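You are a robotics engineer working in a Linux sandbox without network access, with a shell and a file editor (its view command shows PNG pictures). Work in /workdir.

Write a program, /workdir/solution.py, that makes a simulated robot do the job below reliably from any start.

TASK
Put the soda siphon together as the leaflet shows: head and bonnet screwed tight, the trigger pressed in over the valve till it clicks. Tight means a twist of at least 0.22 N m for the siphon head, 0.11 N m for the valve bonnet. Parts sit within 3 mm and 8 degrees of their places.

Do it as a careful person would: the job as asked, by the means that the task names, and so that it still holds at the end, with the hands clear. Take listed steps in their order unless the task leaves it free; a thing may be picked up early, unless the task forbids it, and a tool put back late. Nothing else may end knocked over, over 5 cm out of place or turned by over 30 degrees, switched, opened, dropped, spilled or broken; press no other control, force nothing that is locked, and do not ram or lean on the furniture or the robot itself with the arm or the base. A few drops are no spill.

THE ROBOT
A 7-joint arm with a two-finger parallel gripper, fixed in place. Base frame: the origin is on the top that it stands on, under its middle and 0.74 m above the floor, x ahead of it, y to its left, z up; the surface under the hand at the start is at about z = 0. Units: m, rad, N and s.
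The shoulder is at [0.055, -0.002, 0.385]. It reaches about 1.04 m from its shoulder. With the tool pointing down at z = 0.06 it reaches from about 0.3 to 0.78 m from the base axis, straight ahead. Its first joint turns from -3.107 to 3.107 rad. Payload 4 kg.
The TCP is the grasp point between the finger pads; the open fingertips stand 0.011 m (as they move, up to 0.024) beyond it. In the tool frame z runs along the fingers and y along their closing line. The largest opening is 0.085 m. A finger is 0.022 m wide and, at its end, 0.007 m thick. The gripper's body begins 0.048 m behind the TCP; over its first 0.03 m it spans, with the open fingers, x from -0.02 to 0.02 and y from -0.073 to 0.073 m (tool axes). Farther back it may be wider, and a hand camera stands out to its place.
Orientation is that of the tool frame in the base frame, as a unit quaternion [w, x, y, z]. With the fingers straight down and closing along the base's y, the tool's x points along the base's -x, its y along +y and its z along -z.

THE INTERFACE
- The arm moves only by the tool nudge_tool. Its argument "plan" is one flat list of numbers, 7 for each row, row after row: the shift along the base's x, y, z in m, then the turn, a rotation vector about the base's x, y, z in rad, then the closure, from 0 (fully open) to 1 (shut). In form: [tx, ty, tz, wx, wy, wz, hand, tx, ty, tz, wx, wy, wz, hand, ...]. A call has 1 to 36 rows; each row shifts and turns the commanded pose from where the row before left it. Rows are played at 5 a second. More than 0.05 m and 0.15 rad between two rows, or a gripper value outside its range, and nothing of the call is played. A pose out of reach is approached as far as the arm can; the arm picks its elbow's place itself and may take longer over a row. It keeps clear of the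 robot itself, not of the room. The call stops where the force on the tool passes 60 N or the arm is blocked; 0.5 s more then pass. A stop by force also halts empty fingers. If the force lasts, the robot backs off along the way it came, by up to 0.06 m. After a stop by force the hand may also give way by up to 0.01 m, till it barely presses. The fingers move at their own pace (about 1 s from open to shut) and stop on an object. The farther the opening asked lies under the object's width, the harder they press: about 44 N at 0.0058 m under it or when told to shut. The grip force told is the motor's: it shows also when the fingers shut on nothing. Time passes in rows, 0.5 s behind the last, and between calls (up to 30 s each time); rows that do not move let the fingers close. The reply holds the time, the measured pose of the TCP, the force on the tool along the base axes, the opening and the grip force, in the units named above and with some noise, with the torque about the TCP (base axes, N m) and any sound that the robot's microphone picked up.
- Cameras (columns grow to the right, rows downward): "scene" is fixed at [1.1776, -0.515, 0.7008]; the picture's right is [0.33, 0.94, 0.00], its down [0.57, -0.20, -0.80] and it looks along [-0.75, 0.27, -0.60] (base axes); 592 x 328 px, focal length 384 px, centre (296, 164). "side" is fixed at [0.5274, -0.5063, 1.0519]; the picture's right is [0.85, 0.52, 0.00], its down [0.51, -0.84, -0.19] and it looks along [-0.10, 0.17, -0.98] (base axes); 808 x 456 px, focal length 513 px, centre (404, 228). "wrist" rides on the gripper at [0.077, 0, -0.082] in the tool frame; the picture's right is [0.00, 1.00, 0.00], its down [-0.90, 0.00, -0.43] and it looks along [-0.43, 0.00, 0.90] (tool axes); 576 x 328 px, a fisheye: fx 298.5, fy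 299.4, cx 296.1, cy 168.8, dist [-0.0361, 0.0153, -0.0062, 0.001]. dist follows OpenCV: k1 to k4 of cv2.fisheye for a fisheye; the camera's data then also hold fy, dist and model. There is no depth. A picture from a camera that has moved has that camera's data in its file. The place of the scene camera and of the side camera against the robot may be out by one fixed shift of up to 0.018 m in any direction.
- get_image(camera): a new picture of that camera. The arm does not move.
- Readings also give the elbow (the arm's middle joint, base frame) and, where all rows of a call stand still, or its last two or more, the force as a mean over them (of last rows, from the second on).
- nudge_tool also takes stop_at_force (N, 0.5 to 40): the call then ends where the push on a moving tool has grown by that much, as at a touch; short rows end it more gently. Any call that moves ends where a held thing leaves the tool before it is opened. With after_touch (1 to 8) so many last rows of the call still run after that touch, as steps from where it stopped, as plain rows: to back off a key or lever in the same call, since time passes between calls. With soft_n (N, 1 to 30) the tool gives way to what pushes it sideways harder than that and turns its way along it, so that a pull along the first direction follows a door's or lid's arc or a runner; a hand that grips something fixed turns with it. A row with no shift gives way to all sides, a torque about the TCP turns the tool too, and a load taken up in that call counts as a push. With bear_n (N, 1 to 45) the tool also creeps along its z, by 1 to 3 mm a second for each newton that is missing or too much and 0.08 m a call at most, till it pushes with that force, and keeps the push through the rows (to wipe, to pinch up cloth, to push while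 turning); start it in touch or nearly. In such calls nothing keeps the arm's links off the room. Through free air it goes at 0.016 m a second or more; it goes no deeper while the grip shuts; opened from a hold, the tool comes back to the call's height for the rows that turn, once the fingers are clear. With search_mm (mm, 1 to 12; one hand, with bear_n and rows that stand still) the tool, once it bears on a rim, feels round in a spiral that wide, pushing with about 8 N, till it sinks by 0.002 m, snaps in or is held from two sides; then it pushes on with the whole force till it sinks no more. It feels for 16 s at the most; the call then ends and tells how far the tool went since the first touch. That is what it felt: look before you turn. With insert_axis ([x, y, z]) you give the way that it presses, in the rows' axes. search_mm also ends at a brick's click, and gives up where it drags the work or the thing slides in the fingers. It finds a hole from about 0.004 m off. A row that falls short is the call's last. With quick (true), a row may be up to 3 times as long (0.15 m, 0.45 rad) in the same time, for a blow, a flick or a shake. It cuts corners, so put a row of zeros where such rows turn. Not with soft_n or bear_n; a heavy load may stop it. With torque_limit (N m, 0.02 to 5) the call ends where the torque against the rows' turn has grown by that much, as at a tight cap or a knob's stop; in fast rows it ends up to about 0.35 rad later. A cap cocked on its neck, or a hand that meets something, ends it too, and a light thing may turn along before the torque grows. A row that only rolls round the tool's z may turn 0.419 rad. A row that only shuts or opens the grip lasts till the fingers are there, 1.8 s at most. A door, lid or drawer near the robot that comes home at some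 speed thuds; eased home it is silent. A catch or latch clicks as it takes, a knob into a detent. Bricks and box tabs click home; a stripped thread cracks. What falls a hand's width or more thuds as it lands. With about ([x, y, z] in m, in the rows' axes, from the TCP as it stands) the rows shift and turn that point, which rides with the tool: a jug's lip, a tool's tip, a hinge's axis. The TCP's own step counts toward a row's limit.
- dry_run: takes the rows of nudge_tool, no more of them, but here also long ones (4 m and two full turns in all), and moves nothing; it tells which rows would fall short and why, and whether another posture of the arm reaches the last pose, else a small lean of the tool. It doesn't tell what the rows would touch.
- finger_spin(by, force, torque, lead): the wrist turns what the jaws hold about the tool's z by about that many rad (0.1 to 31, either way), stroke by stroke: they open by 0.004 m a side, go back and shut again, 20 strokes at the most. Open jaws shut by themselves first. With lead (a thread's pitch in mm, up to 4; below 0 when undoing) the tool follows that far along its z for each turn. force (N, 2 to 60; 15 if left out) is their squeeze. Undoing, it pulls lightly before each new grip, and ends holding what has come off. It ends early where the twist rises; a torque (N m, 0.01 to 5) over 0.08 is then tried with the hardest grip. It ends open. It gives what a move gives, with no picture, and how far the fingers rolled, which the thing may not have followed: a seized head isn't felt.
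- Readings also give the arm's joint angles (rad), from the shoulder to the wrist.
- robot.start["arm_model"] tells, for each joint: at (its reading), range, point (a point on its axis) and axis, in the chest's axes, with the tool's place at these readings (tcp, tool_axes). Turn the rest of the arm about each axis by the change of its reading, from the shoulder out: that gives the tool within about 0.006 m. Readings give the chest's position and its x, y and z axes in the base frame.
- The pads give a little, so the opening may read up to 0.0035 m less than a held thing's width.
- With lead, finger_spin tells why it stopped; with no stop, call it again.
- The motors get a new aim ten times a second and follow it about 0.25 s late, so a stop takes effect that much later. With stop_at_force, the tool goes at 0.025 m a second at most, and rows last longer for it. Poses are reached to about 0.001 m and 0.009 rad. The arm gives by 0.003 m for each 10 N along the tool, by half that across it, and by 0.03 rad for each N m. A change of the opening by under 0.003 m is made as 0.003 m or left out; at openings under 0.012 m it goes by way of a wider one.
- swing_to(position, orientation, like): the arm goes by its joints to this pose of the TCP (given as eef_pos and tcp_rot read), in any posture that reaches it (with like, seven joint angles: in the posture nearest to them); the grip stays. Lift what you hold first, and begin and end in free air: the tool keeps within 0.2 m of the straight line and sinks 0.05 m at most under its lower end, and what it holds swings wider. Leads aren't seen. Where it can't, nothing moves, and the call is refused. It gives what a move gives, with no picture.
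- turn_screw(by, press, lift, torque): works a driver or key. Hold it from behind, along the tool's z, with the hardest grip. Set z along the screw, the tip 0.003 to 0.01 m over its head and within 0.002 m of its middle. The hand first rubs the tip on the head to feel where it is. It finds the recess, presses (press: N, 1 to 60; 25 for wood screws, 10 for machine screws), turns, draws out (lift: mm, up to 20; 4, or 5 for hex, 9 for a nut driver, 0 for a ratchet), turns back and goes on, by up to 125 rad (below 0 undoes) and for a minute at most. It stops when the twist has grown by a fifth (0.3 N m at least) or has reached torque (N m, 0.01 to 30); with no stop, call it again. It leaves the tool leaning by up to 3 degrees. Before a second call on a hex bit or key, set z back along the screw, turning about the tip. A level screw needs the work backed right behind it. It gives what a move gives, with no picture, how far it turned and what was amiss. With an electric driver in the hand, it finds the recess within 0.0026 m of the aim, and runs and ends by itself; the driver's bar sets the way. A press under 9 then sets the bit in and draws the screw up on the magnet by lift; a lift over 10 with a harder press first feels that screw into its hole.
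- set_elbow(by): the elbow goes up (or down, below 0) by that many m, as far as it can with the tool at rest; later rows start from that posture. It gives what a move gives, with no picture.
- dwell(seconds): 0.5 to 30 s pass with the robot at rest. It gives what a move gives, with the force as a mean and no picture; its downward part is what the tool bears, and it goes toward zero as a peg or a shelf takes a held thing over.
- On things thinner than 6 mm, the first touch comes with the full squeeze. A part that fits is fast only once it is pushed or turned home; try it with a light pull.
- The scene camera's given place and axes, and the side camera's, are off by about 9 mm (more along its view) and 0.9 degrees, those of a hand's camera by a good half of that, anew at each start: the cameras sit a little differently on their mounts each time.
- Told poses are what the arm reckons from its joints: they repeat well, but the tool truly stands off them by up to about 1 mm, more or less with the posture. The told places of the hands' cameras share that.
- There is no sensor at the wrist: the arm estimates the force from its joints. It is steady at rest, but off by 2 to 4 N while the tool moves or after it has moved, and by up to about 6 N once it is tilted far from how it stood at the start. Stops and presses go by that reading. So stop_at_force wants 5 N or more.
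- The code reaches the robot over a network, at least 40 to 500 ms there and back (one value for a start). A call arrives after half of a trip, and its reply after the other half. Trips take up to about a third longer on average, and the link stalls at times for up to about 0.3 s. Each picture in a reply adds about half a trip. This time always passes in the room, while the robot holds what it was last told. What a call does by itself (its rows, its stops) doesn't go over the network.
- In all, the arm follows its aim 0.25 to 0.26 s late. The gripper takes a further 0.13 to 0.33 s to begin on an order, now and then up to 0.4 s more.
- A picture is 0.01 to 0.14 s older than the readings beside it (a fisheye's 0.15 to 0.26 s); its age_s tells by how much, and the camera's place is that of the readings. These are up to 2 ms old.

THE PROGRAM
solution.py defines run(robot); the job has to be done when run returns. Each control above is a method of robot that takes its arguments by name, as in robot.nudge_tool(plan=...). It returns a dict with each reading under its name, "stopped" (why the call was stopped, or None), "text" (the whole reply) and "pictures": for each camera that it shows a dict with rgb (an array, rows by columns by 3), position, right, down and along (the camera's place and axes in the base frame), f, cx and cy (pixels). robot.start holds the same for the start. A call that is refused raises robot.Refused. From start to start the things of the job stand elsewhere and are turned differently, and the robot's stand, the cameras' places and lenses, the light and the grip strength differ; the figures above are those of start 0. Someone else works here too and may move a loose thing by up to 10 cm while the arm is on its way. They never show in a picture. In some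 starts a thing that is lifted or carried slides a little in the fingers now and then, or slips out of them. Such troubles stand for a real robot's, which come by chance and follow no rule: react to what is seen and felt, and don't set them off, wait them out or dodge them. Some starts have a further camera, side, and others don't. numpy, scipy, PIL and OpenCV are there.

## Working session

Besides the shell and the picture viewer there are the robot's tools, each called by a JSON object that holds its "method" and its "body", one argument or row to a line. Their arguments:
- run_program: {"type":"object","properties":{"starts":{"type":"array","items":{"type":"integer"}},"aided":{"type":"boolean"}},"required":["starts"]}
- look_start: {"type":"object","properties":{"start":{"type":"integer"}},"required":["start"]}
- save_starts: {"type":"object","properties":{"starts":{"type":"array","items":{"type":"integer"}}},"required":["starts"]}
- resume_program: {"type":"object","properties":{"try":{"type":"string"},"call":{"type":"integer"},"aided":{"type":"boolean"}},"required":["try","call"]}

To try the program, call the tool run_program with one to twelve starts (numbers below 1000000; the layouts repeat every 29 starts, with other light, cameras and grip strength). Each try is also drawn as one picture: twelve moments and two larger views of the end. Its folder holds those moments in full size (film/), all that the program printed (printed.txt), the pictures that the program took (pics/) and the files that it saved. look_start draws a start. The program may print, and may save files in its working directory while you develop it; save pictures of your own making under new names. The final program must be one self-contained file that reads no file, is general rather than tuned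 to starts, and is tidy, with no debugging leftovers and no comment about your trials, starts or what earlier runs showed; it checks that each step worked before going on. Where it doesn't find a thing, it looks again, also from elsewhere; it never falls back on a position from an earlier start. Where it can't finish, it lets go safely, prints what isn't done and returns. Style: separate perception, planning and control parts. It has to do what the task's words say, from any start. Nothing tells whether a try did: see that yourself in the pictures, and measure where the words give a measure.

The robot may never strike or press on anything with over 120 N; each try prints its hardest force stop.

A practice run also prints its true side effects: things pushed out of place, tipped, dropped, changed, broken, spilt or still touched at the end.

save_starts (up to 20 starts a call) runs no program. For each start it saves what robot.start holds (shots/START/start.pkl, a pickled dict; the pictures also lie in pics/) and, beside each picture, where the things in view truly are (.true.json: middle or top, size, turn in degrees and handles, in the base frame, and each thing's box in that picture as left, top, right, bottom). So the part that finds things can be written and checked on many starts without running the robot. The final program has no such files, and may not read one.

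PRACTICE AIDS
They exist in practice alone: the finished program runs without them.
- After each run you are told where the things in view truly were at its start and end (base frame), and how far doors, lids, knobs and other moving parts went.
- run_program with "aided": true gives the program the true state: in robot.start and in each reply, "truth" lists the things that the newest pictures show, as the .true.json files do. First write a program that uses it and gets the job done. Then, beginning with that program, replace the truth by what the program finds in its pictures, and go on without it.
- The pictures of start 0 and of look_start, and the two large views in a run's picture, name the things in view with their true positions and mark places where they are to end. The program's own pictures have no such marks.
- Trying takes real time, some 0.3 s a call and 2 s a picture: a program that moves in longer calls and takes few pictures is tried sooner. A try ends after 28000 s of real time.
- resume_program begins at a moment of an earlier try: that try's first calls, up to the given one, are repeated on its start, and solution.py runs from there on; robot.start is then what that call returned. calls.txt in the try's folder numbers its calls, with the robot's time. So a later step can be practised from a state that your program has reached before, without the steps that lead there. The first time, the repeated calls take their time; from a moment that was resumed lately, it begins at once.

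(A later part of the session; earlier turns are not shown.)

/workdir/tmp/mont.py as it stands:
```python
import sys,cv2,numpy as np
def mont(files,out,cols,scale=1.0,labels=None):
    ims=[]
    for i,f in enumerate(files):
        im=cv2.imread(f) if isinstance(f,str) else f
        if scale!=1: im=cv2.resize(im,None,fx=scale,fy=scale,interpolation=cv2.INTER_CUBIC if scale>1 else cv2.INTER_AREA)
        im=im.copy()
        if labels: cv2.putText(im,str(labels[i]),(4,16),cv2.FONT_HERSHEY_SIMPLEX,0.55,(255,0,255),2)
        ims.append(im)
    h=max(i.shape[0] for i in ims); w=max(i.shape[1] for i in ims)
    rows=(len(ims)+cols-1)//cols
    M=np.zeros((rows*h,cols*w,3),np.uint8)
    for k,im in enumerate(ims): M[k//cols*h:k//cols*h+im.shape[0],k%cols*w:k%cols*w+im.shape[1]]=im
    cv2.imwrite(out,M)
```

View /workdir/tmp/m1.png

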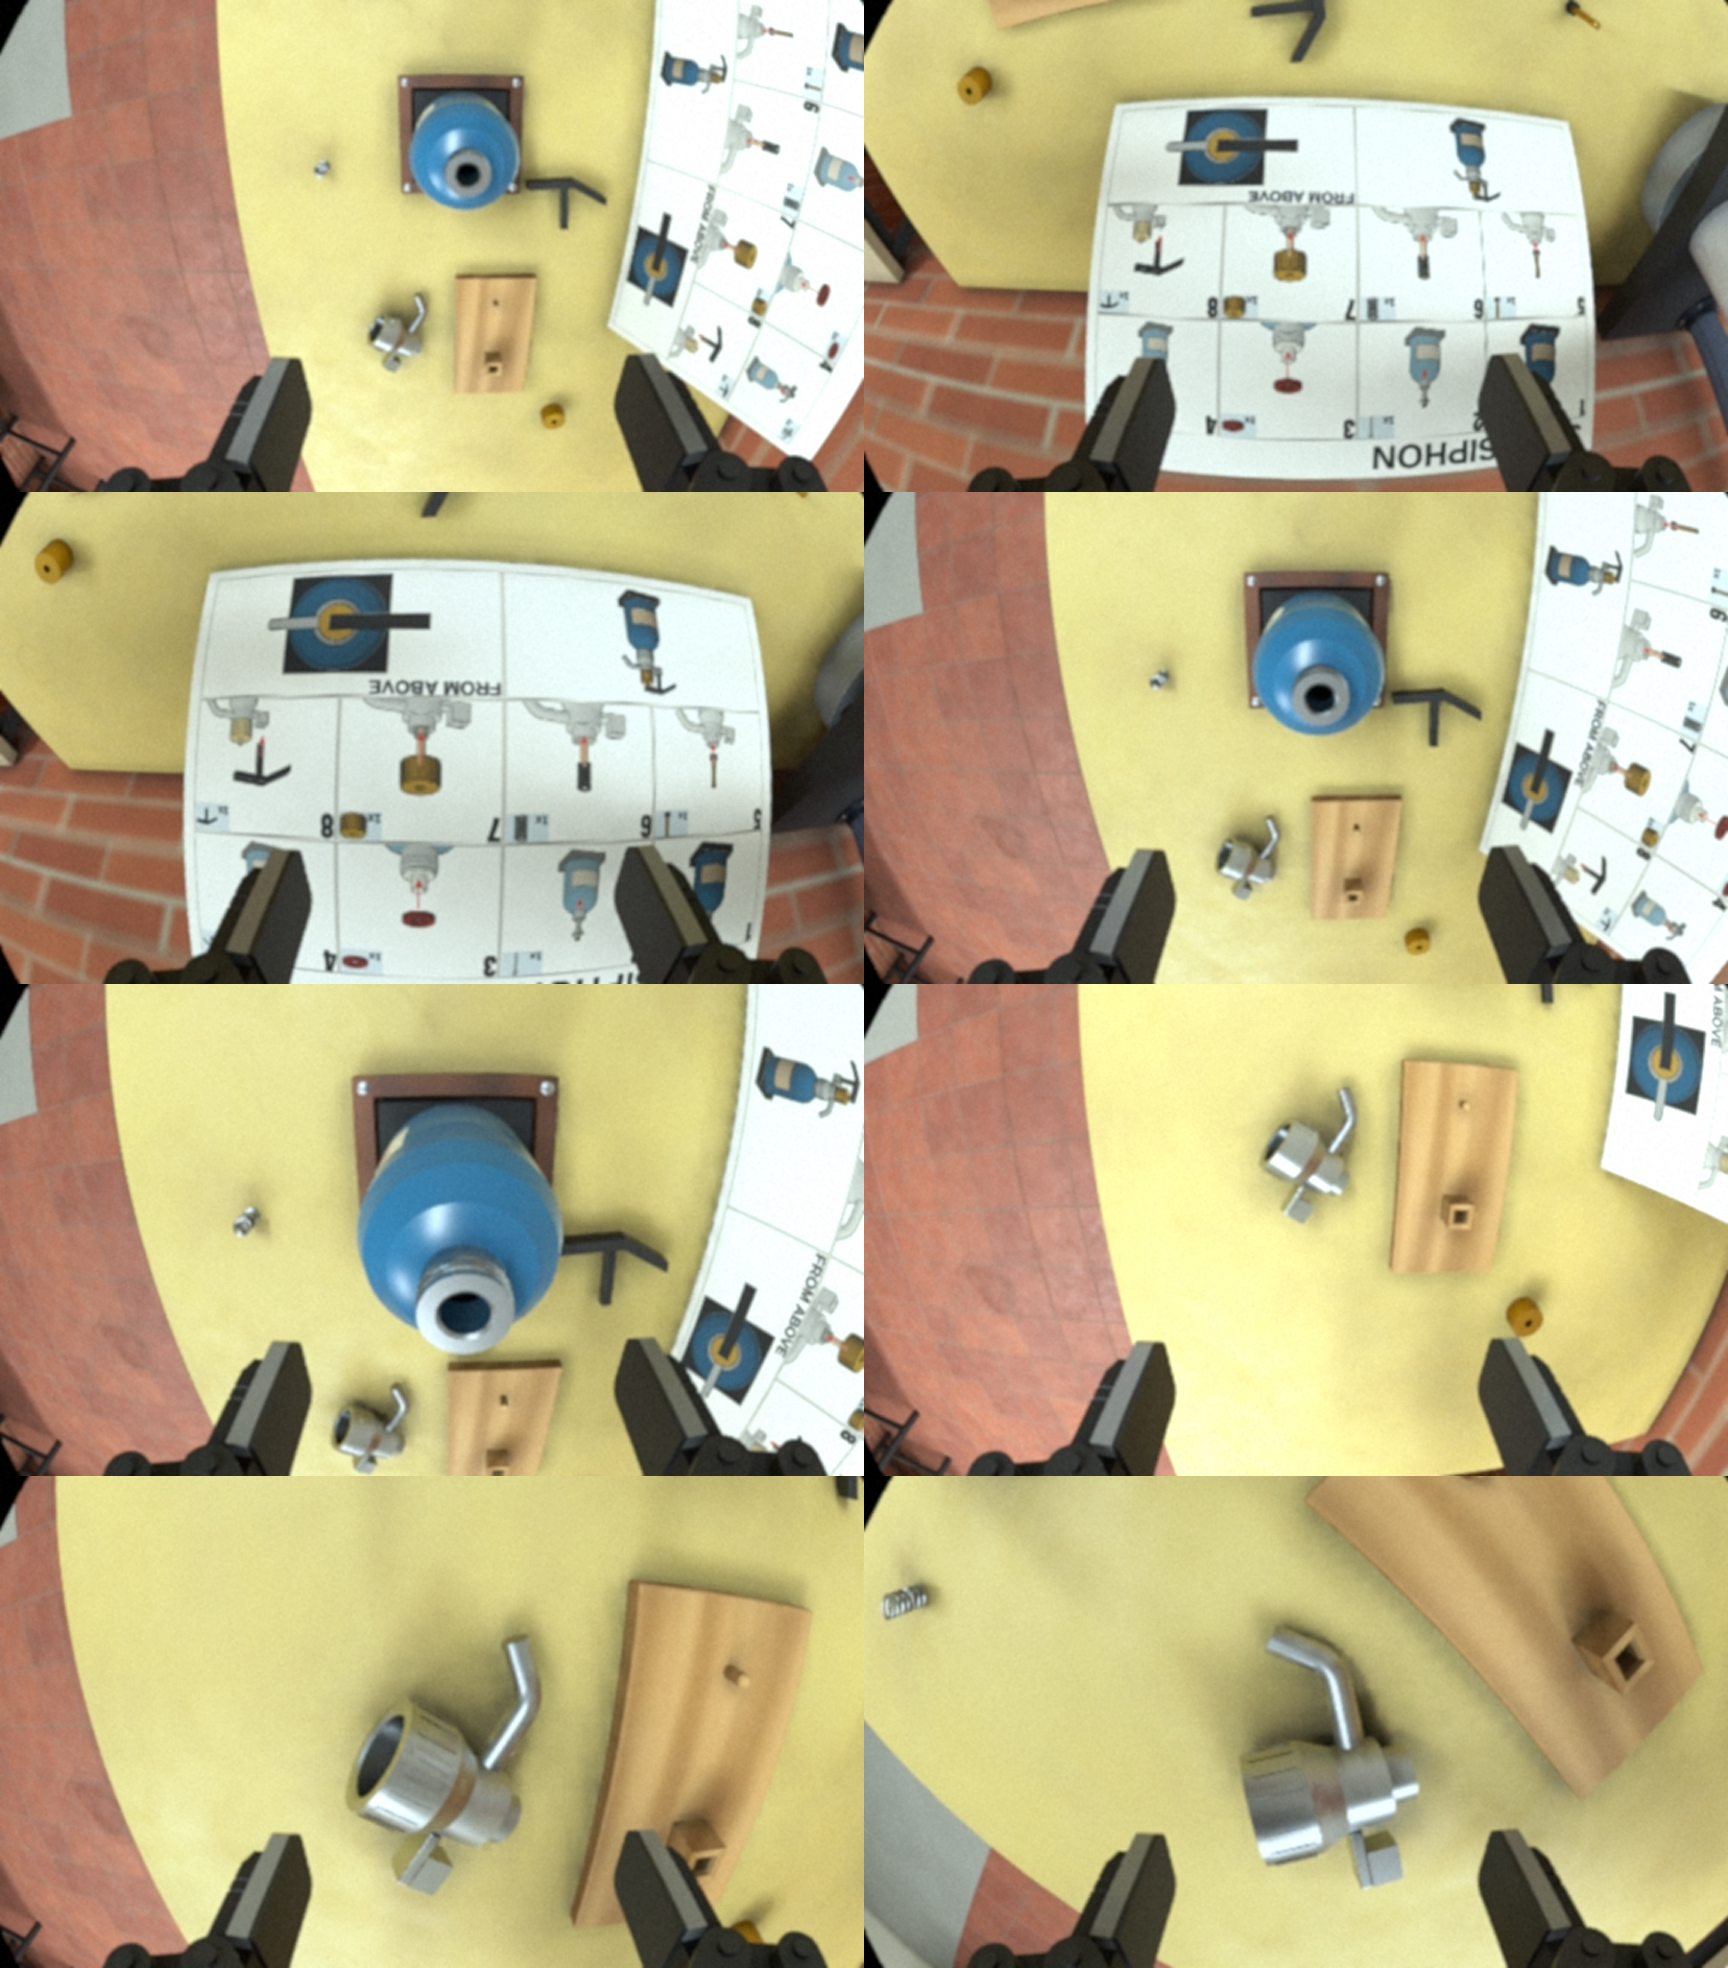

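View /workdir/runs/003_start0/film.png

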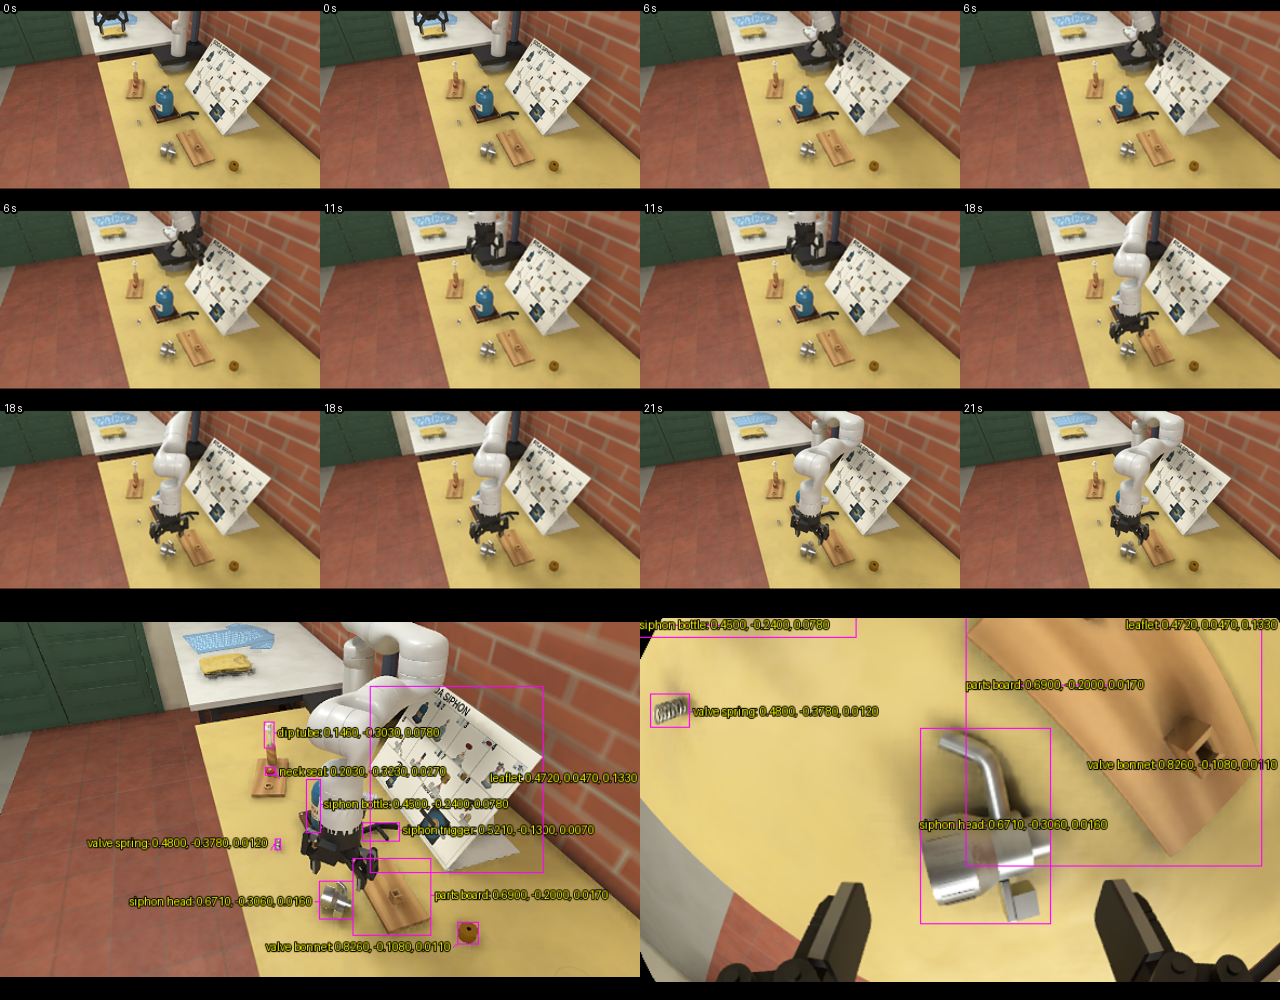

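```bash
cd /workdir; mkdir -p dev; cat > dev/kin.py <<'E'
import numpy as np, pickle
from scipy.spatial.transform import Rotation as Rot
def q2R(q): return Rot.from_quat([q[1],q[2],q[3],q[0]]).as_matrix()
def R2q(R):
    x,y,z,w=Rot.from_matrix(R).as_quat(); return [float(w),float(x),float(y),float(z)]
def rv(w): return Rot.from_rotvec(w).as_matrix()
def logR(R): return Rot.from_matrix(R).as_rotvec()
def Rz(a): return rv([0,0,a])
def Ry(a): return rv([0,a,0])
def Rx(a): return rv([a,0,0])
DOWN=np.diag([-1.,1,-1])
def rod(a,t):
    K=np.array([[0,-a[2],a[1]],[a[2],0,-a[0]],[-a[1],a[0],0]])
    return np.eye(3)+np.sin(t)*K+(1-np.cos(t))*K@K
class Kin:
    def __init__(s,start):
        m=start['arm_model']; C=np.array(start['chest axes']).T; c=np.array(start['chest position'])
        s.q0=np.array(m['at']); s.lim=np.array(m['range'])
        s.pt=np.array(m['point'])@C.T+c; s.ax=np.array(m['axis'])@C.T; s.ax/=np.linalg.norm(s.ax,axis=1)[:,None]
        s.tcp=C@np.array(m['tcp'])+c; s.Rt=C@np.array(m['tool_axes']).T
    def fk(s,q):
        R=np.eye(3); t=np.zeros(3); P=[];A=[]
        for i in range(7):
            P.append(R@s.pt[i]+t); A.append(R@s.ax[i])
            Ri=rod(s.ax[i],q[i]-s.q0[i]); t=t+R@(s.pt[i]-Ri@s.pt[i]); R=R@Ri
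        return R@s.tcp+t,R@s.Rt,np.array(P),np.array(A)
    def ik(s,p,R,q,it=60):
        q=np.array(q,float)
        for _ in range(it):
            pp,RR,P,A=s.fk(q); e=np.r_[p-pp,0.3*logR(R@RR.T)]
            if np.abs(e).max()<2e-4: return q,True
            J=np.vstack([np.cross(A,pp-P).T,0.3*A.T])
            dq=J.T@np.linalg.solve(J@J.T+1e-4*np.eye(6),e); dq*=min(1,0.4/np.abs(dq).max())
            q=np.clip(q+dq,s.lim[:,0]+0.02,s.lim[:,1]-0.02)
        return q,False
E
python3 - <<'E'
import sys; sys.path.insert(0,'/workdir/dev')
from kin import *
np.set_printoptions(precision=4,suppress=True)
for n in (0,3,16):
    s=pickle.load(open(f'/workdir/shots/{n}/start.pkl','rb')); k=Kin(s)
    p,R,P,A=k.fk(np.zeros(7)); print(p);print(R);print(np.c_[P,A])
    w=s['pictures']['wrist']; Rt=q2R(s['tcp_rot'])
    print(Rt.T@(w['position']-s['eef_pos']),Rt.T@w['right'],Rt.T@w['down'],Rt.T@w['along'])
for n in range(29):
    s=pickle.load(open(f'/workdir/shots/{n}/start.pkl','rb'));w=s['pictures']['wrist']; Rt=q2R(s['tcp_rot'])
    print(n,s['joint angles'],Rt.T@(w['position']-s['eef_pos']),Rt.T@w['along'],w['f'],w['fy'],w['cx'],w['cy'],w['dist'][0])
E
```

```text
[0.0599 0.0013 1.4294]
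[[-1.     -0.0006  0.0001]
 [ 0.0006 -1.     -0.    ]
 [ 0.0001 -0.      1.    ]]
[[ 0.0598 -0.0001  0.2564  0.      0.      1.    ]
 [ 0.0598 -0.0055  0.3847  0.0004  1.      0.    ]
 [ 0.0598 -0.0119  0.5951 -0.      0.     -1.    ]
 [ 0.0598 -0.0055  0.8055  0.0005  1.      0.    ]
 [ 0.0598  0.0008  1.014  -0.0001  0.0001 -1.    ]
 [ 0.0598  0.001   1.1199  0.0006  1.      0.    ]
 [ 0.0599  0.0012  1.2874 -0.0001  0.     -1.    ]]
[ 0.078  -0.0002 -0.0816] [-0.0018  1.      0.0004] [-0.903  -0.0015 -0.4296] [-0.4296 -0.0011  0.903 ]
[0.0602 0.0013 1.4295]
[[-1.      0.     -0.    ]
 [-0.     -1.     -0.0001]
 [-0.     -0.0001  1.    ]]
[[ 0.0601  0.      0.2565  0.      0.      1.    ]
 [ 0.0601 -0.0053  0.3848 -0.0001  1.      0.    ]
 [ 0.06   -0.0118  0.5952  0.0001  0.     -1.    ]
 [ 0.0601 -0.0054  0.8056 -0.0001  1.      0.    ]
 [ 0.0602  0.001   1.014  -0.      0.     -1.    ]
 [ 0.0602  0.0012  1.12   -0.0001  1.      0.    ]
 [ 0.0602  0.0013  1.2874  0.      0.0001 -1.    ]]
[ 0.0779 -0.0005 -0.0817] [0.0007 1.     0.001 ] [-0.9027  0.001  -0.4303] [-0.4303 -0.0005  0.9027]
[0.0602 0.0015 1.4295]
[[-1.      0.0002  0.0001]
 [-0.0002 -1.     -0.0001]
 [ 0.0001 -0.0001  1.    ]]
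[[ 0.06    0.0001  0.2565  0.      0.      1.    ]
 [ 0.06   -0.0052  0.3848 -0.      1.      0.    ]
 [ 0.06   -0.0117  0.5952 -0.0001  0.     -1.    ]
 [ 0.06   -0.0053  0.8056 -0.0001  1.      0.    ]
 [ 0.06    0.0011  1.014  -0.0002  0.0001 -1.    ]
 [ 0.0601  0.0013  1.12   -0.0002  1.      0.0001]
 [ 0.0602  0.0014  1.2874 -0.0001  0.0001 -1.    ]]
[ 0.0786 -0.0005 -0.0813] [0.0008 1.     0.0025] [-0.9029  0.0019 -0.4299] [-0.4299 -0.0018  0.9029]
0 [-1.143, 0.346, 0.073, 1.614, -0.028, 1.183, -1.92] [ 0.078  -0.0002 -0.0816] [-0.4296 -0.0011  0.903 ] 298.5 299.4 296.1 168.8 -0.0361
1 [-0.166, 0.318, -0.806, 1.81, 0.255, 1.122, 2.412] [ 0.0779 -0.0002 -0.0819] [-0.4285 -0.0012  0.9036] 298.5 299.4 296.1 168.8 -0.0361
2 [-0.833, 0.429, 0.07, 1.449, -0.03, 1.264, -2.236] [ 0.0779  0.     -0.0816] [-0.429   0.0001  0.9033] 298.5 299.4 296.1 168.8 -0.0361
3 [0.449, 0.496, -0.26, 1.398, 0.127, 1.26, 2.424] [ 0.0779 -0.0005 -0.0817] [-0.4303 -0.0005  0.9027] 298.5 299.4 296.1 168.8 -0.0361
4 [-0.607, 0.543, 0.309, 1.395, -0.168, 1.229, -2.21] [ 0.0777 -0.0001 -0.0818] [-0.4302  0.0006  0.9027] 298.5 299.4 296.1 168.8 -0.0361
5 [0.358, 0.635, 0.794, 1.609, -0.492, 1.108, -2.58] [ 0.0781 -0.0002 -0.0814] [-0.432   0.0007  0.9019] 298.5 299.4 296.1 168.8 -0.0361
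6 [0.929, 0.415, -0.099, 1.424, 0.042, 1.304, 2.11] [ 0.078  -0.0007 -0.0817] [-0.4297  0.0004  0.903 ] 298.5 299.4 296.1 168.8 -0.0361
7 [-1.265, 0.614, 0.129, 1.407, -0.082, 1.124, -1.733] [ 0.0781 -0.0005 -0.0817] [-0.4316  0.0023  0.9021] 298.5 299.4 296.1 168.8 -0.0361
8 [-0.747, 0.518, 0.072, 1.443, -0.038, 1.182, -2.318] [ 0.0782 -0.0005 -0.0817] [-0.4301  0.001   0.9028] 298.5 299.4 296.1 168.8 -0.0361
9 [-0.754, 0.344, 0.07, 1.703, -0.026, 1.096, -2.311] [ 0.0779 -0.0003 -0.0816] [-0.4314 -0.0002  0.9021] 298.5 299.4 296.1 168.8 -0.0361
10 [-0.571, 0.716, -0.983, 1.524, 0.614, 1.234, 2.637] [ 0.0781 -0.0005 -0.0817] [-0.4302  0.0015  0.9028] 298.5 299.4 296.1 168.8 -0.0361
11 [-0.466, 0.611, 0.363, 1.312, -0.216, 1.257, -2.307] [ 0.078  -0.0004 -0.0816] [-0.4319 -0.0012  0.9019] 298.5 299.4 296.1 168.8 -0.0361
12 [0.517, 0.363, -0.227, 1.81, 0.096, 0.979, 2.358] [ 0.0781 -0.0002 -0.0819] [-0.4305 -0.0013  0.9027] 298.5 299.4 296.1 168.8 -0.0361
13 [-0.909, 0.693, -1.47, 1.672, 0.698, 1.428, 2.492] [ 0.0781 -0.0005 -0.0816] [-0.4305  0.0015  0.9026] 298.5 299.4 296.1 168.8 -0.0361
14 [-0.024, 0.529, 0.628, 1.484, -0.319, 1.234, -2.449] [ 0.078  -0.0006 -0.0815] [-0.4294  0.      0.9031] 298.5 299.4 296.1 168.8 -0.0361
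15 [-0.248, 0.644, -0.864, 1.48, 0.504, 1.25, 2.463] [ 0.0779 -0.0005 -0.0812] [-0.4298  0.0019  0.903 ] 298.5 299.4 296.1 168.8 -0.0361
16 [-1.876, 0.511, 0.068, 1.593, -0.038, 1.038, -1.187] [ 0.0786 -0.0005 -0.0813] [-0.4299 -0.0018  0.9029] 298.5 299.4 296.1 168.8 -0.0361
17 [0.243, 0.607, 0.876, 1.538, -0.485, 1.227, -2.429] [ 0.0778 -0.0002 -0.0816] [-0.4293  0.0016  0.9031] 298.5 299.4 296.1 168.8 -0.0361
18 [-0.518, 0.67, -1.21, 1.429, 0.625, 1.463, 2.461] [ 0.0777 -0.0005 -0.0818] [-0.4301 -0.0005  0.9028] 298.5 299.4 296.1 168.8 -0.0361
19 [-0.202, 0.325, -0.806, 1.73, 0.25, 1.194, 2.471] [ 0.0781 -0.0004 -0.0818] [-0.4291  0.0019  0.9032] 298.5 299.4 296.1 168.8 -0.0361
20 [-0.998, 0.323, 0.075, 1.621, -0.026, 1.199, -2.065] [ 0.0783 -0.0005 -0.0817] [-0.4298 -0.0005  0.9029] 298.5 299.4 296.1 168.8 -0.0361
21 [-0.813, 0.321, 0.075, 1.765, -0.028, 1.056, -2.243] [ 0.0779 -0.0006 -0.0816] [-0.4321  0.0015  0.9018] 298.5 299.4 296.1 168.8 -0.0361
22 [0.084, 0.534, 0.85, 1.386, -0.398, 1.398, -2.379] [ 0.0781 -0.0003 -0.0817] [-0.432  -0.0003  0.9018] 298.5 299.4 296.1 168.8 -0.0361
23 [-0.159, 0.579, -0.798, 1.391, 0.414, 1.342, 2.491] [ 0.0777 -0.0005 -0.0819] [-0.4302  0.0003  0.9028] 298.5 299.4 296.1 168.8 -0.0361
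24 [-0.984, 0.34, 0.061, 1.667, -0.023, 1.136, -2.091] [ 0.0779 -0.0002 -0.0818] [-0.4316 -0.0013  0.9021] 298.5 299.4 296.1 168.8 -0.0361
25 [0.469, 0.578, 0.929, 1.578, -0.482, 1.23, -2.597] [ 0.0779 -0.0002 -0.0818] [-0.4286  0.0001  0.9035] 298.5 299.4 296.1 168.8 -0.0361
26 [0.524, 0.513, 0.934, 1.656, -0.436, 1.197, -2.63] [ 0.078  -0.0001 -0.0817] [-0.4295  0.0008  0.9031] 298.5 299.4 296.1 168.8 -0.0361
27 [-1.047, 0.337, 0.082, 1.632, -0.03, 1.173, -2.007] [ 0.0777 -0.0006 -0.0817] [-0.4305  0.001   0.9027] 298.5 299.4 296.1 168.8 -0.0361
28 [-0.258, 0.419, 0.428, 1.48, -0.176, 1.279, -2.438] [ 0.0779 -0.0005 -0.0818] [-0.4312 -0.0027  0.9023] 298.5 299.4 296.1 168.8 -0.0361
```

```bash
cd /workdir; cat > dev/base.py <<'E'
from kin import *
class A:
    def __init__(s,robot):
        s.r=robot; s.last=robot.start; s.p=np.array(robot.start['eef_pos']); s.R=q2R(robot.start['tcp_rot']); s.g=0
        s.k=Kin(robot.start) if 'arm_model' in robot.start else Kin(pickle.load(open('/workdir/shots/0/start.pkl','rb')))
        s.log=[]
    @property
    def q(s): return np.array(s.last['joint angles'])
    def go(s,p,R=None,g=None,v=0.04,**kw):
        if R is None: R=s.R
        if g is not None: s.g=g
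        p=np.array(p,float); d=p-s.p; w=logR(R@s.R.T)
        n=int(max(1,np.ceil(np.linalg.norm(d)/v),np.ceil(np.linalg.norm(w)/0.13)))
        plan=(list(d/n)+list(w/n)+[s.g])*n+[0,0,0,0,0,0,s.g]*(0 if kw else 2)
        s.last=s.r.nudge_tool(plan=[float(x) for x in plan],**kw); s.p=p; s.R=R
        e=np.array(s.last['eef_pos'])-p
        if np.abs(e).max()>0.003 or s.last['stopped']: print('err',np.round(e,4),s.last['stopped'],s.last['text'][:300])
        return s.last
    def swing(s,p,R,like=None):
        kw={} if like is None else {'like':[float(x) for x in like]}
        s.last=s.r.swing_to(position=[float(x) for x in p],orientation=R2q(R),**kw); s.p=np.array(p,float); s.R=R
        print('swing',np.round(np.array(s.last['eef_pos'])-p,4),s.last['joint angles'],like if like is None else np.round(like,2),s.last['clock'])
    def pic(s,cam='wrist',tag=''):
        r=s.r.get_image(camera=cam); d=r['pictures'][cam]
        s.log.append(dict(tag=tag,cam=cam,pic=d,state={k:v for k,v in s.last.items() if k!='pictures'},truth=r.get('truth')))
        return d
    def save(s): pickle.dump(s.log,open('log.pkl','wb'))
def yawR(a): return Rz(a)@np.diag([1.,-1,-1])   # tool x (camera side) toward azimuth a
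E
cat > solution.py <<'E'
import sys; sys.path.insert(0,'/workdir/dev')
from base import *
def run(robot):
    a=A(robot)
    # hand close to the side camera, level
    z=np.array([0.8516,0.5242,0]);x=np.array([0.5143,-0.8354,-0.1938]);y=np.cross(z,x)
    R0=np.c_[x,y,z]
    c=np.array([0.5274,-0.5063,1.0519])+0.42*np.array([-0.1016,0.165,-0.981])+0.14*z
    a.swing(c,R0)
    for roll in (0,1.57,-1.57):
        a.swing(c,R0@Rz(roll))
        for g in (0,0.6,1):
            a.go(c,g=g); a.go(c); print(g,a.last['width']); a.pic('side',f'hand{roll}{g}')
            if roll==0: a.pic('wrist','fing')
    a.go(c,g=0)
    T={t['name']:np.array(t['centre']) for t in robot.start['truth']}
    a.swing([0.3,-0.35,0.35],yawR(-1))
    for g in (0.1,0.2,0.3,0.4,0.5,0.7,0.8,0.9,0):
        a.go(a.p,g=g); a.go(a.p); print(g,a.last['width'])
    def ring(name,P,h,yaws,back=0.0):
        for i,yw in enumerate(yaws):
            R=yawR(yw); p=np.array([P[0],P[1],h])+R[:,0]*back
            if i==0: a.go([a.p[0],a.p[1],0.26]); a.go([p[0],p[1],0.26],R)
            a.go(p,R); a.pic('wrist',name)
    ring('tube',T['dip tube'],0.18,[-3,-2,-1,0,1],0.0)
    ring('tube',T['dip tube'],0.18,[0,-1,-2],0.07)
    ring('seal',T['neck seal'],0.07,[-0.33],0.03)
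    ring('seal',T['neck seal'],0.07,[-0.33],0.08)
    ring('stem',T['valve stem'],0.07,[-0.9,-1.6],0.0)
    ring('spring',T['valve spring'],0.05,[-0.5,-1.5,-2.5],0.0)
    ring('spring',T['valve spring'],0.03,[-2.5],0.05)
    ring('neck',T['siphon bottle'],0.185,[-2.8,-2,-1,0,1,2],0.0)
    ring('neck',T['siphon bottle'],0.175,[0,-1],0.07)
    ring('head',T['siphon head'],0.07,[2.0,1.2,0.4,-0.4,-1.2,-2,-2.8],0.0)
    ring('head',T['siphon head'],0.07,[-2.8,-2.17,-1.2,-0.6,0.3,0.97],0.05)
    a.go([a.p[0],a.p[1],0.26])
    a.save()
E
```

```text
(no output)
```

{"method": "run_program", "body": {
  "starts": [0],
  "aided": true
}}

```text
start 0: the program ran to its end; ended at 229 s after 151 calls; force stops 0; side effects: none; picture: runs/004_start0/film.png
truly, at the start (base frame, m): dip tube middle [0.146, -0.303, 0.078], turned -19.0 degrees; neck seal middle [0.203, -0.323, 0.027], turned -19.0 degrees; valve stem middle [0.288, -0.156, 0.023], turned -100.0 degrees; valve spring middle [0.48, -0.378, 0.012], turned 133.0 degrees; siphon head middle [0.671, -0.306, 0.016], turned 146.0 degrees; valve bonnet middle [0.826, -0.108, 0.011], turned -52.0 degrees; siphon trigger middle [0.521, -0.13, 0.007], turned -85.0 degrees; parts board middle [0.203, -0.323, 0.036], turned -19.0 degrees; siphon bottle middle [0.45, -0.24, 0.078], turned 0.0 degrees
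truly, at the end (base frame, m): dip tube middle [0.146, -0.303, 0.078], turned -19.0 degrees; neck seal middle [0.203, -0.323, 0.027], turned -19.0 degrees; valve stem middle [0.288, -0.156, 0.023], turned -100.0 degrees; valve spring middle [0.48, -0.378, 0.012], turned 133.0 degrees; siphon head middle [0.671, -0.306, 0.016], turned 146.0 degrees; valve bonnet middle [0.826, -0.108, 0.011], turned -52.0 degrees; siphon trigger middle [0.521, -0.13, 0.007], turned -85.0 degrees; parts board middle [0.69, -0.2, 0.017], turned 0.0 degrees; siphon bottle middle [0.45, -0.24, 0.078], turned 0.0 degrees; leaflet middle [0.472, 0.047, 0.133], turned -2.0 degrees
swing [ 0.0002 -0.0005  0.0001] [-1.171, 0.759, -0.201, 0.99, -1.433, 1.55, -0.03] None 6.2
swing [ 0.0002 -0.0004  0.0001] [-1.171, 0.757, -0.201, 0.99, -1.433, 1.55, -0.03] None 7.0
0 0.0851
0.6 0.034
1 0.0
swing [-0.0006 -0.0002 -0.0002] [-1.157, 0.757, -0.171, 0.99, -1.454, 1.566, -1.597] None 22.0
0 0.0851
0.6 0.034
1 0.0
swing [-0.0005 -0.0003 -0.0005] [-1.197, 0.763, -0.262, 0.991, -1.395, 1.525, 1.541] None 42.7
0 0.0851
0.6 0.0337
1 0.0
swing [ 0.0001  0.     -0.0001] [-0.469, 0.372, 0.7, 1.665, -0.253, 1.199, 0.225] None 60.1
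0.1 0.0762
0.2 0.0684
0.3 0.0592
0.4 0.0511
0.5 0.0425
0.7 0.0252
0.8 0.017
0.9 0.0089
0 0.0851
```

```bash
cd /workdir; cat > tmp/v1.py <<'E'
import sys,pickle; sys.path[:0]=['tmp','dev']
from mont import *
L=pickle.load(open('runs/004_start0/log.pkl','rb'))
ims=[]
for e in L:
    if e['cam']=='side' and not e['tag'].endswith('0.6'):
        ims.append(e['pic']['rgb'][100:360,250:650,::-1])
mont(ims,'tmp/m1.png',2,scale=2)
W=[e for e in L if e['cam']=='wrist']
print([(i,e['tag']) for i,e in enumerate(W)])
E
python3 tmp/v1.py
```

```text
[(0, 'fing'), (1, 'fing'), (2, 'fing'), (3, 'tube'), (4, 'tube'), (5, 'tube'), (6, 'tube'), (7, 'tube'), (8, 'tube'), (9, 'tube'), (10, 'tube'), (11, 'seal'), (12, 'seal'), (13, 'stem'), (14, 'stem'), (15, 'spring'), (16, 'spring'), (17, 'spring'), (18, 'spring'), (19, 'neck'), (20, 'neck'), (21, 'neck'), (22, 'neck'), (23, 'neck'), (24, 'neck'), (25, 'neck'), (26, 'neck'), (27, 'head'), (28, 'head'), (29, 'head'), (30, 'head'), (31, 'head'), (32, 'head'), (33, 'head'), (34, 'head'), (35, 'head'), (36, 'head'), (37, 'head'), (38, 'head'), (39, 'head')]
```

View /workdir/tmp/m1.png

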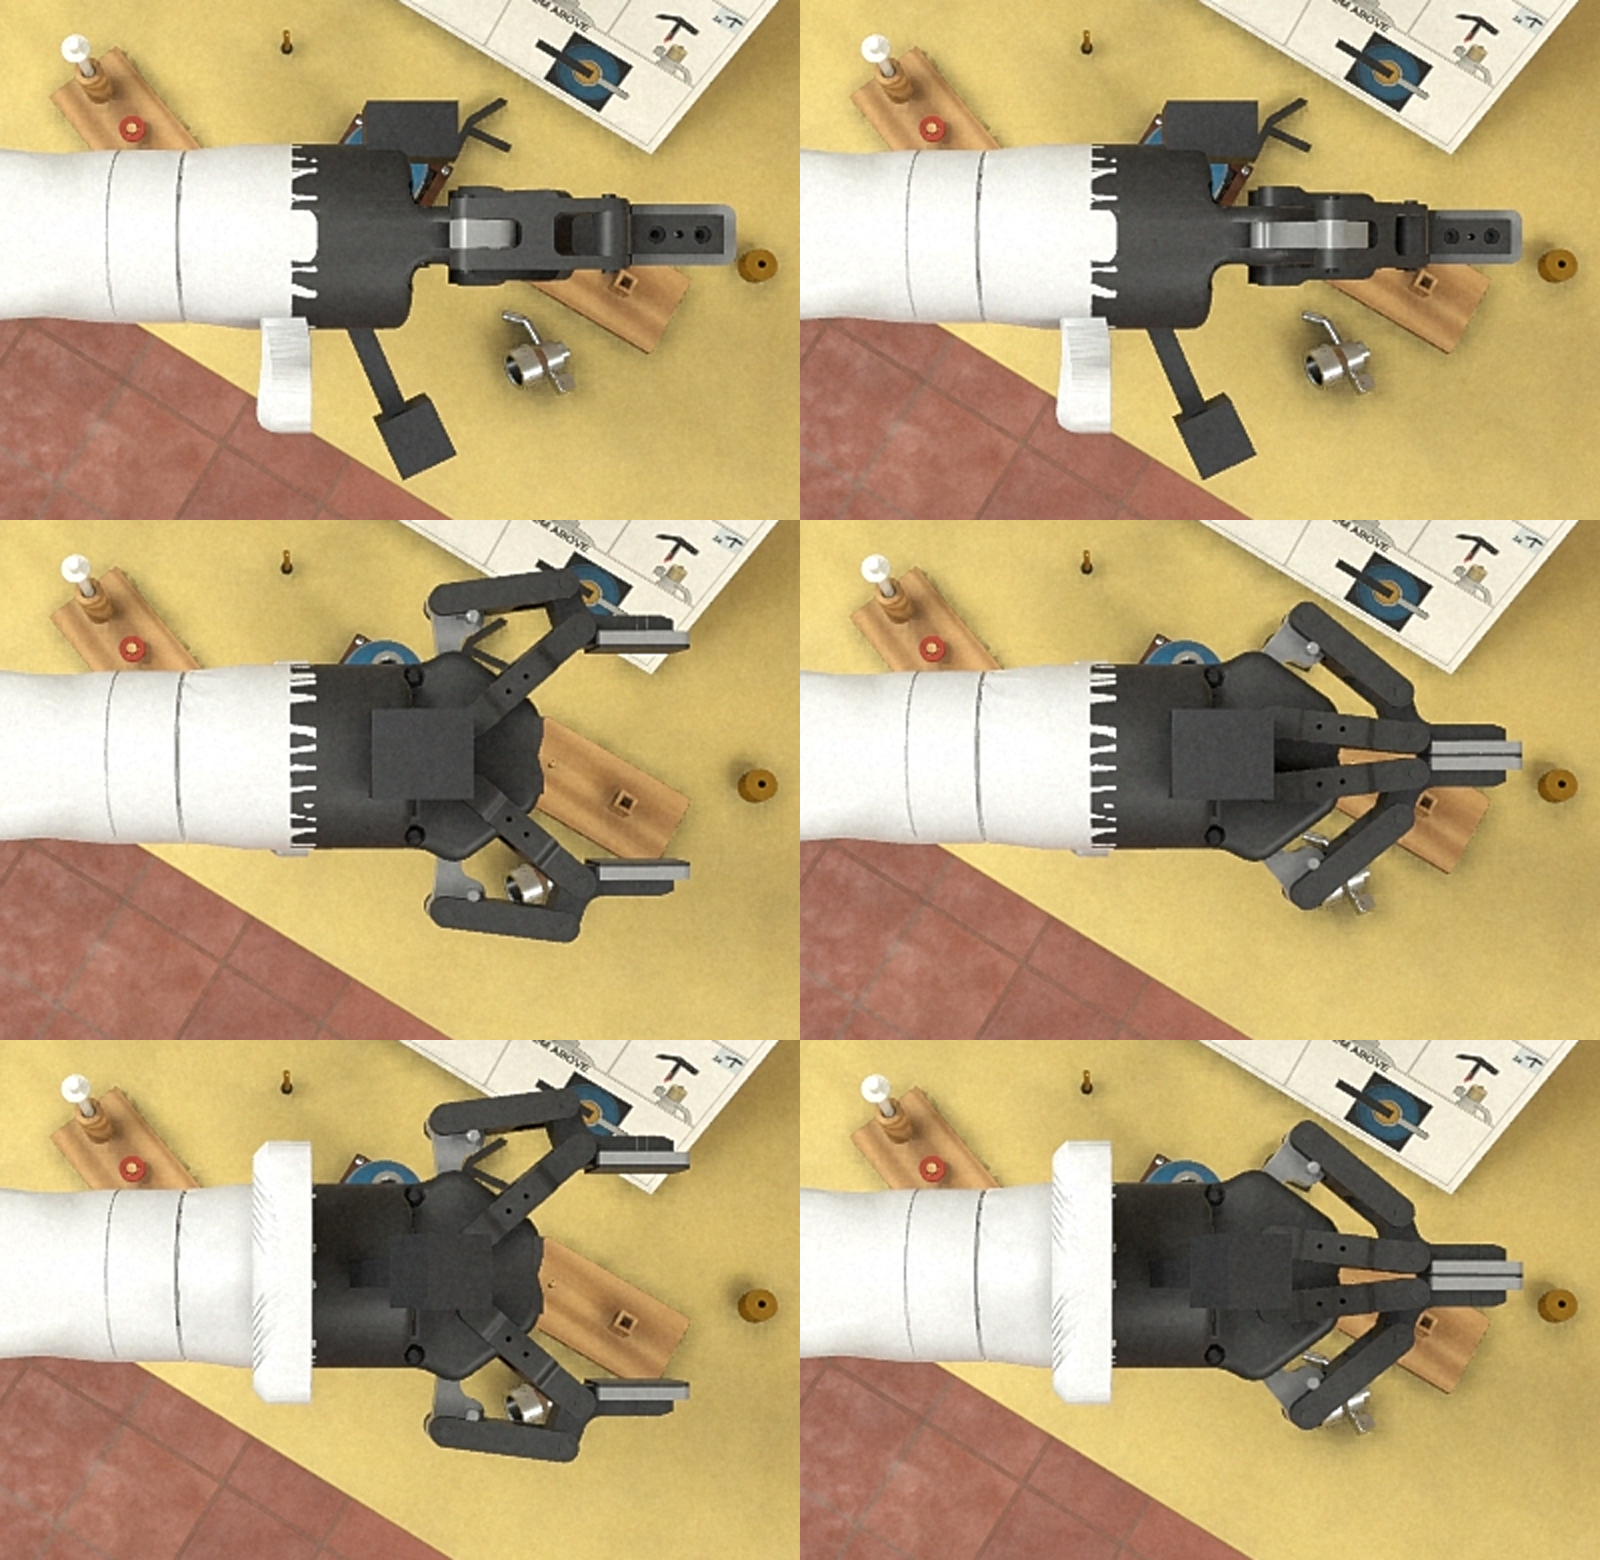

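```bash
cd /workdir; cat > dev/cam.py <<'E'
import numpy as np, cv2
from kin import *
class Cam:
    def __init__(s,d,corr=None):
        s.rgb=d['rgb']; s.f=d['f']; s.fy=d.get('fy',d['f']); s.c=np.array([d['cx'],d['cy']]); s.k=d.get('dist')
        R=np.c_[d['right'],d['down'],d['along']]; u,_,vt=np.linalg.svd(R); s.R0=u@vt; s.p0=np.array(d['position'])
        s.set(np.zeros(6) if corr is None else corr)
    def set(s,x):
        s.p=s.p0+s.R0@x[:3]; s.R=s.R0@rv(x[3:6]); s.sc=1+(x[6] if len(x)>6 else 0); s.dc=np.array(x[7:9]) if len(x)>7 else np.zeros(2)
    def proj(s,P):
        X=(np.asarray(P)-s.p)@s.R
        if s.k is None: return X[...,:2]/X[...,2:]*s.f*s.sc+s.c
        r=np.hypot(X[...,0],X[...,1])+1e-12; t=np.arctan2(r,X[...,2]); t2=t*t; k=s.k
        td=t*(1+t2*(k[0]+t2*(k[1]+t2*(k[2]+t2*k[3]))))
        return X[...,:2]*(td/r)[...,None]*[s.f*s.sc,s.fy*s.sc]+s.c+s.dc
    def ray(s,uv):
        m=(np.asarray(uv,float)-s.c-s.dc)/[s.f*s.sc,s.fy*s.sc]
        if s.k is None: X=np.concatenate([m,np.ones(m.shape[:-1]+(1,))],-1); X/=np.linalg.norm(X,axis=-1,keepdims=True)
        else:
            td=np.hypot(m[...,0],m[...,1])+1e-12; t=td.copy(); k=s.k
            for _ in range(6):
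                t2=t*t; t=td/(1+t2*(k[0]+t2*(k[1]+t2*(k[2]+t2*k[3]))))
            X=np.concatenate([m*(np.sin(t)/td)[...,None],np.cos(t)[...,None]],-1)
        return X@s.R.T
    def plane(s,o,ex,ey,half,res):
        g=np.arange(-half,half,res)+res/2; P=np.asarray(o)+g[None,:,None]*np.asarray(ex)+g[:,None,None]*np.asarray(ey)
        uv=s.proj(P).astype(np.float32)
        return cv2.remap(s.rgb,uv[...,0],uv[...,1],cv2.INTER_CUBIC)
    def crop(s,P,half,size=400):
        z=np.asarray(P)-s.p; z/=np.linalg.norm(z); ex=np.cross(z,[0,0,1.]); 
        ex=ex/np.linalg.norm(ex); ey=np.cross(z,ex)
        return s.plane(P,ex,ey,half,2*half/size)[:size,:size]
E
cat > tmp/v2.py <<'E'
import sys,pickle; sys.path[:0]=['tmp','dev']
from mont import *
from cam import *
L=pickle.load(open('runs/004_start0/log.pkl','rb'))
W=[e for e in L if e['cam']=='wrist']
sel=[(3,[.146,-.303,.125],.035),(8,[.146,-.303,.125],.035),(9,[.146,-.303,.08],.07),(11,[.203,-.323,.025],.035),(12,[.203,-.323,.025],.035),(13,[.288,-.156,.023],.035),(15,[.48,-.378,.012],.025),(18,[.48,-.378,.012],.025),(19,[.45,-.24,.15],.035),(25,[.45,-.24,.15],.035)]+[(i,[.671,-.306,.016],.06) for i in (27,29,31,32,34,35,36,37,38,39)]
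mont([Cam(W[i]['pic']).crop(P,h,360)[...,::-1] for i,P,h in sel],'tmp/m1.png',5,labels=[s[0] for s in sel])
E
python3 tmp/v2.py
```

```text
(no output)
```

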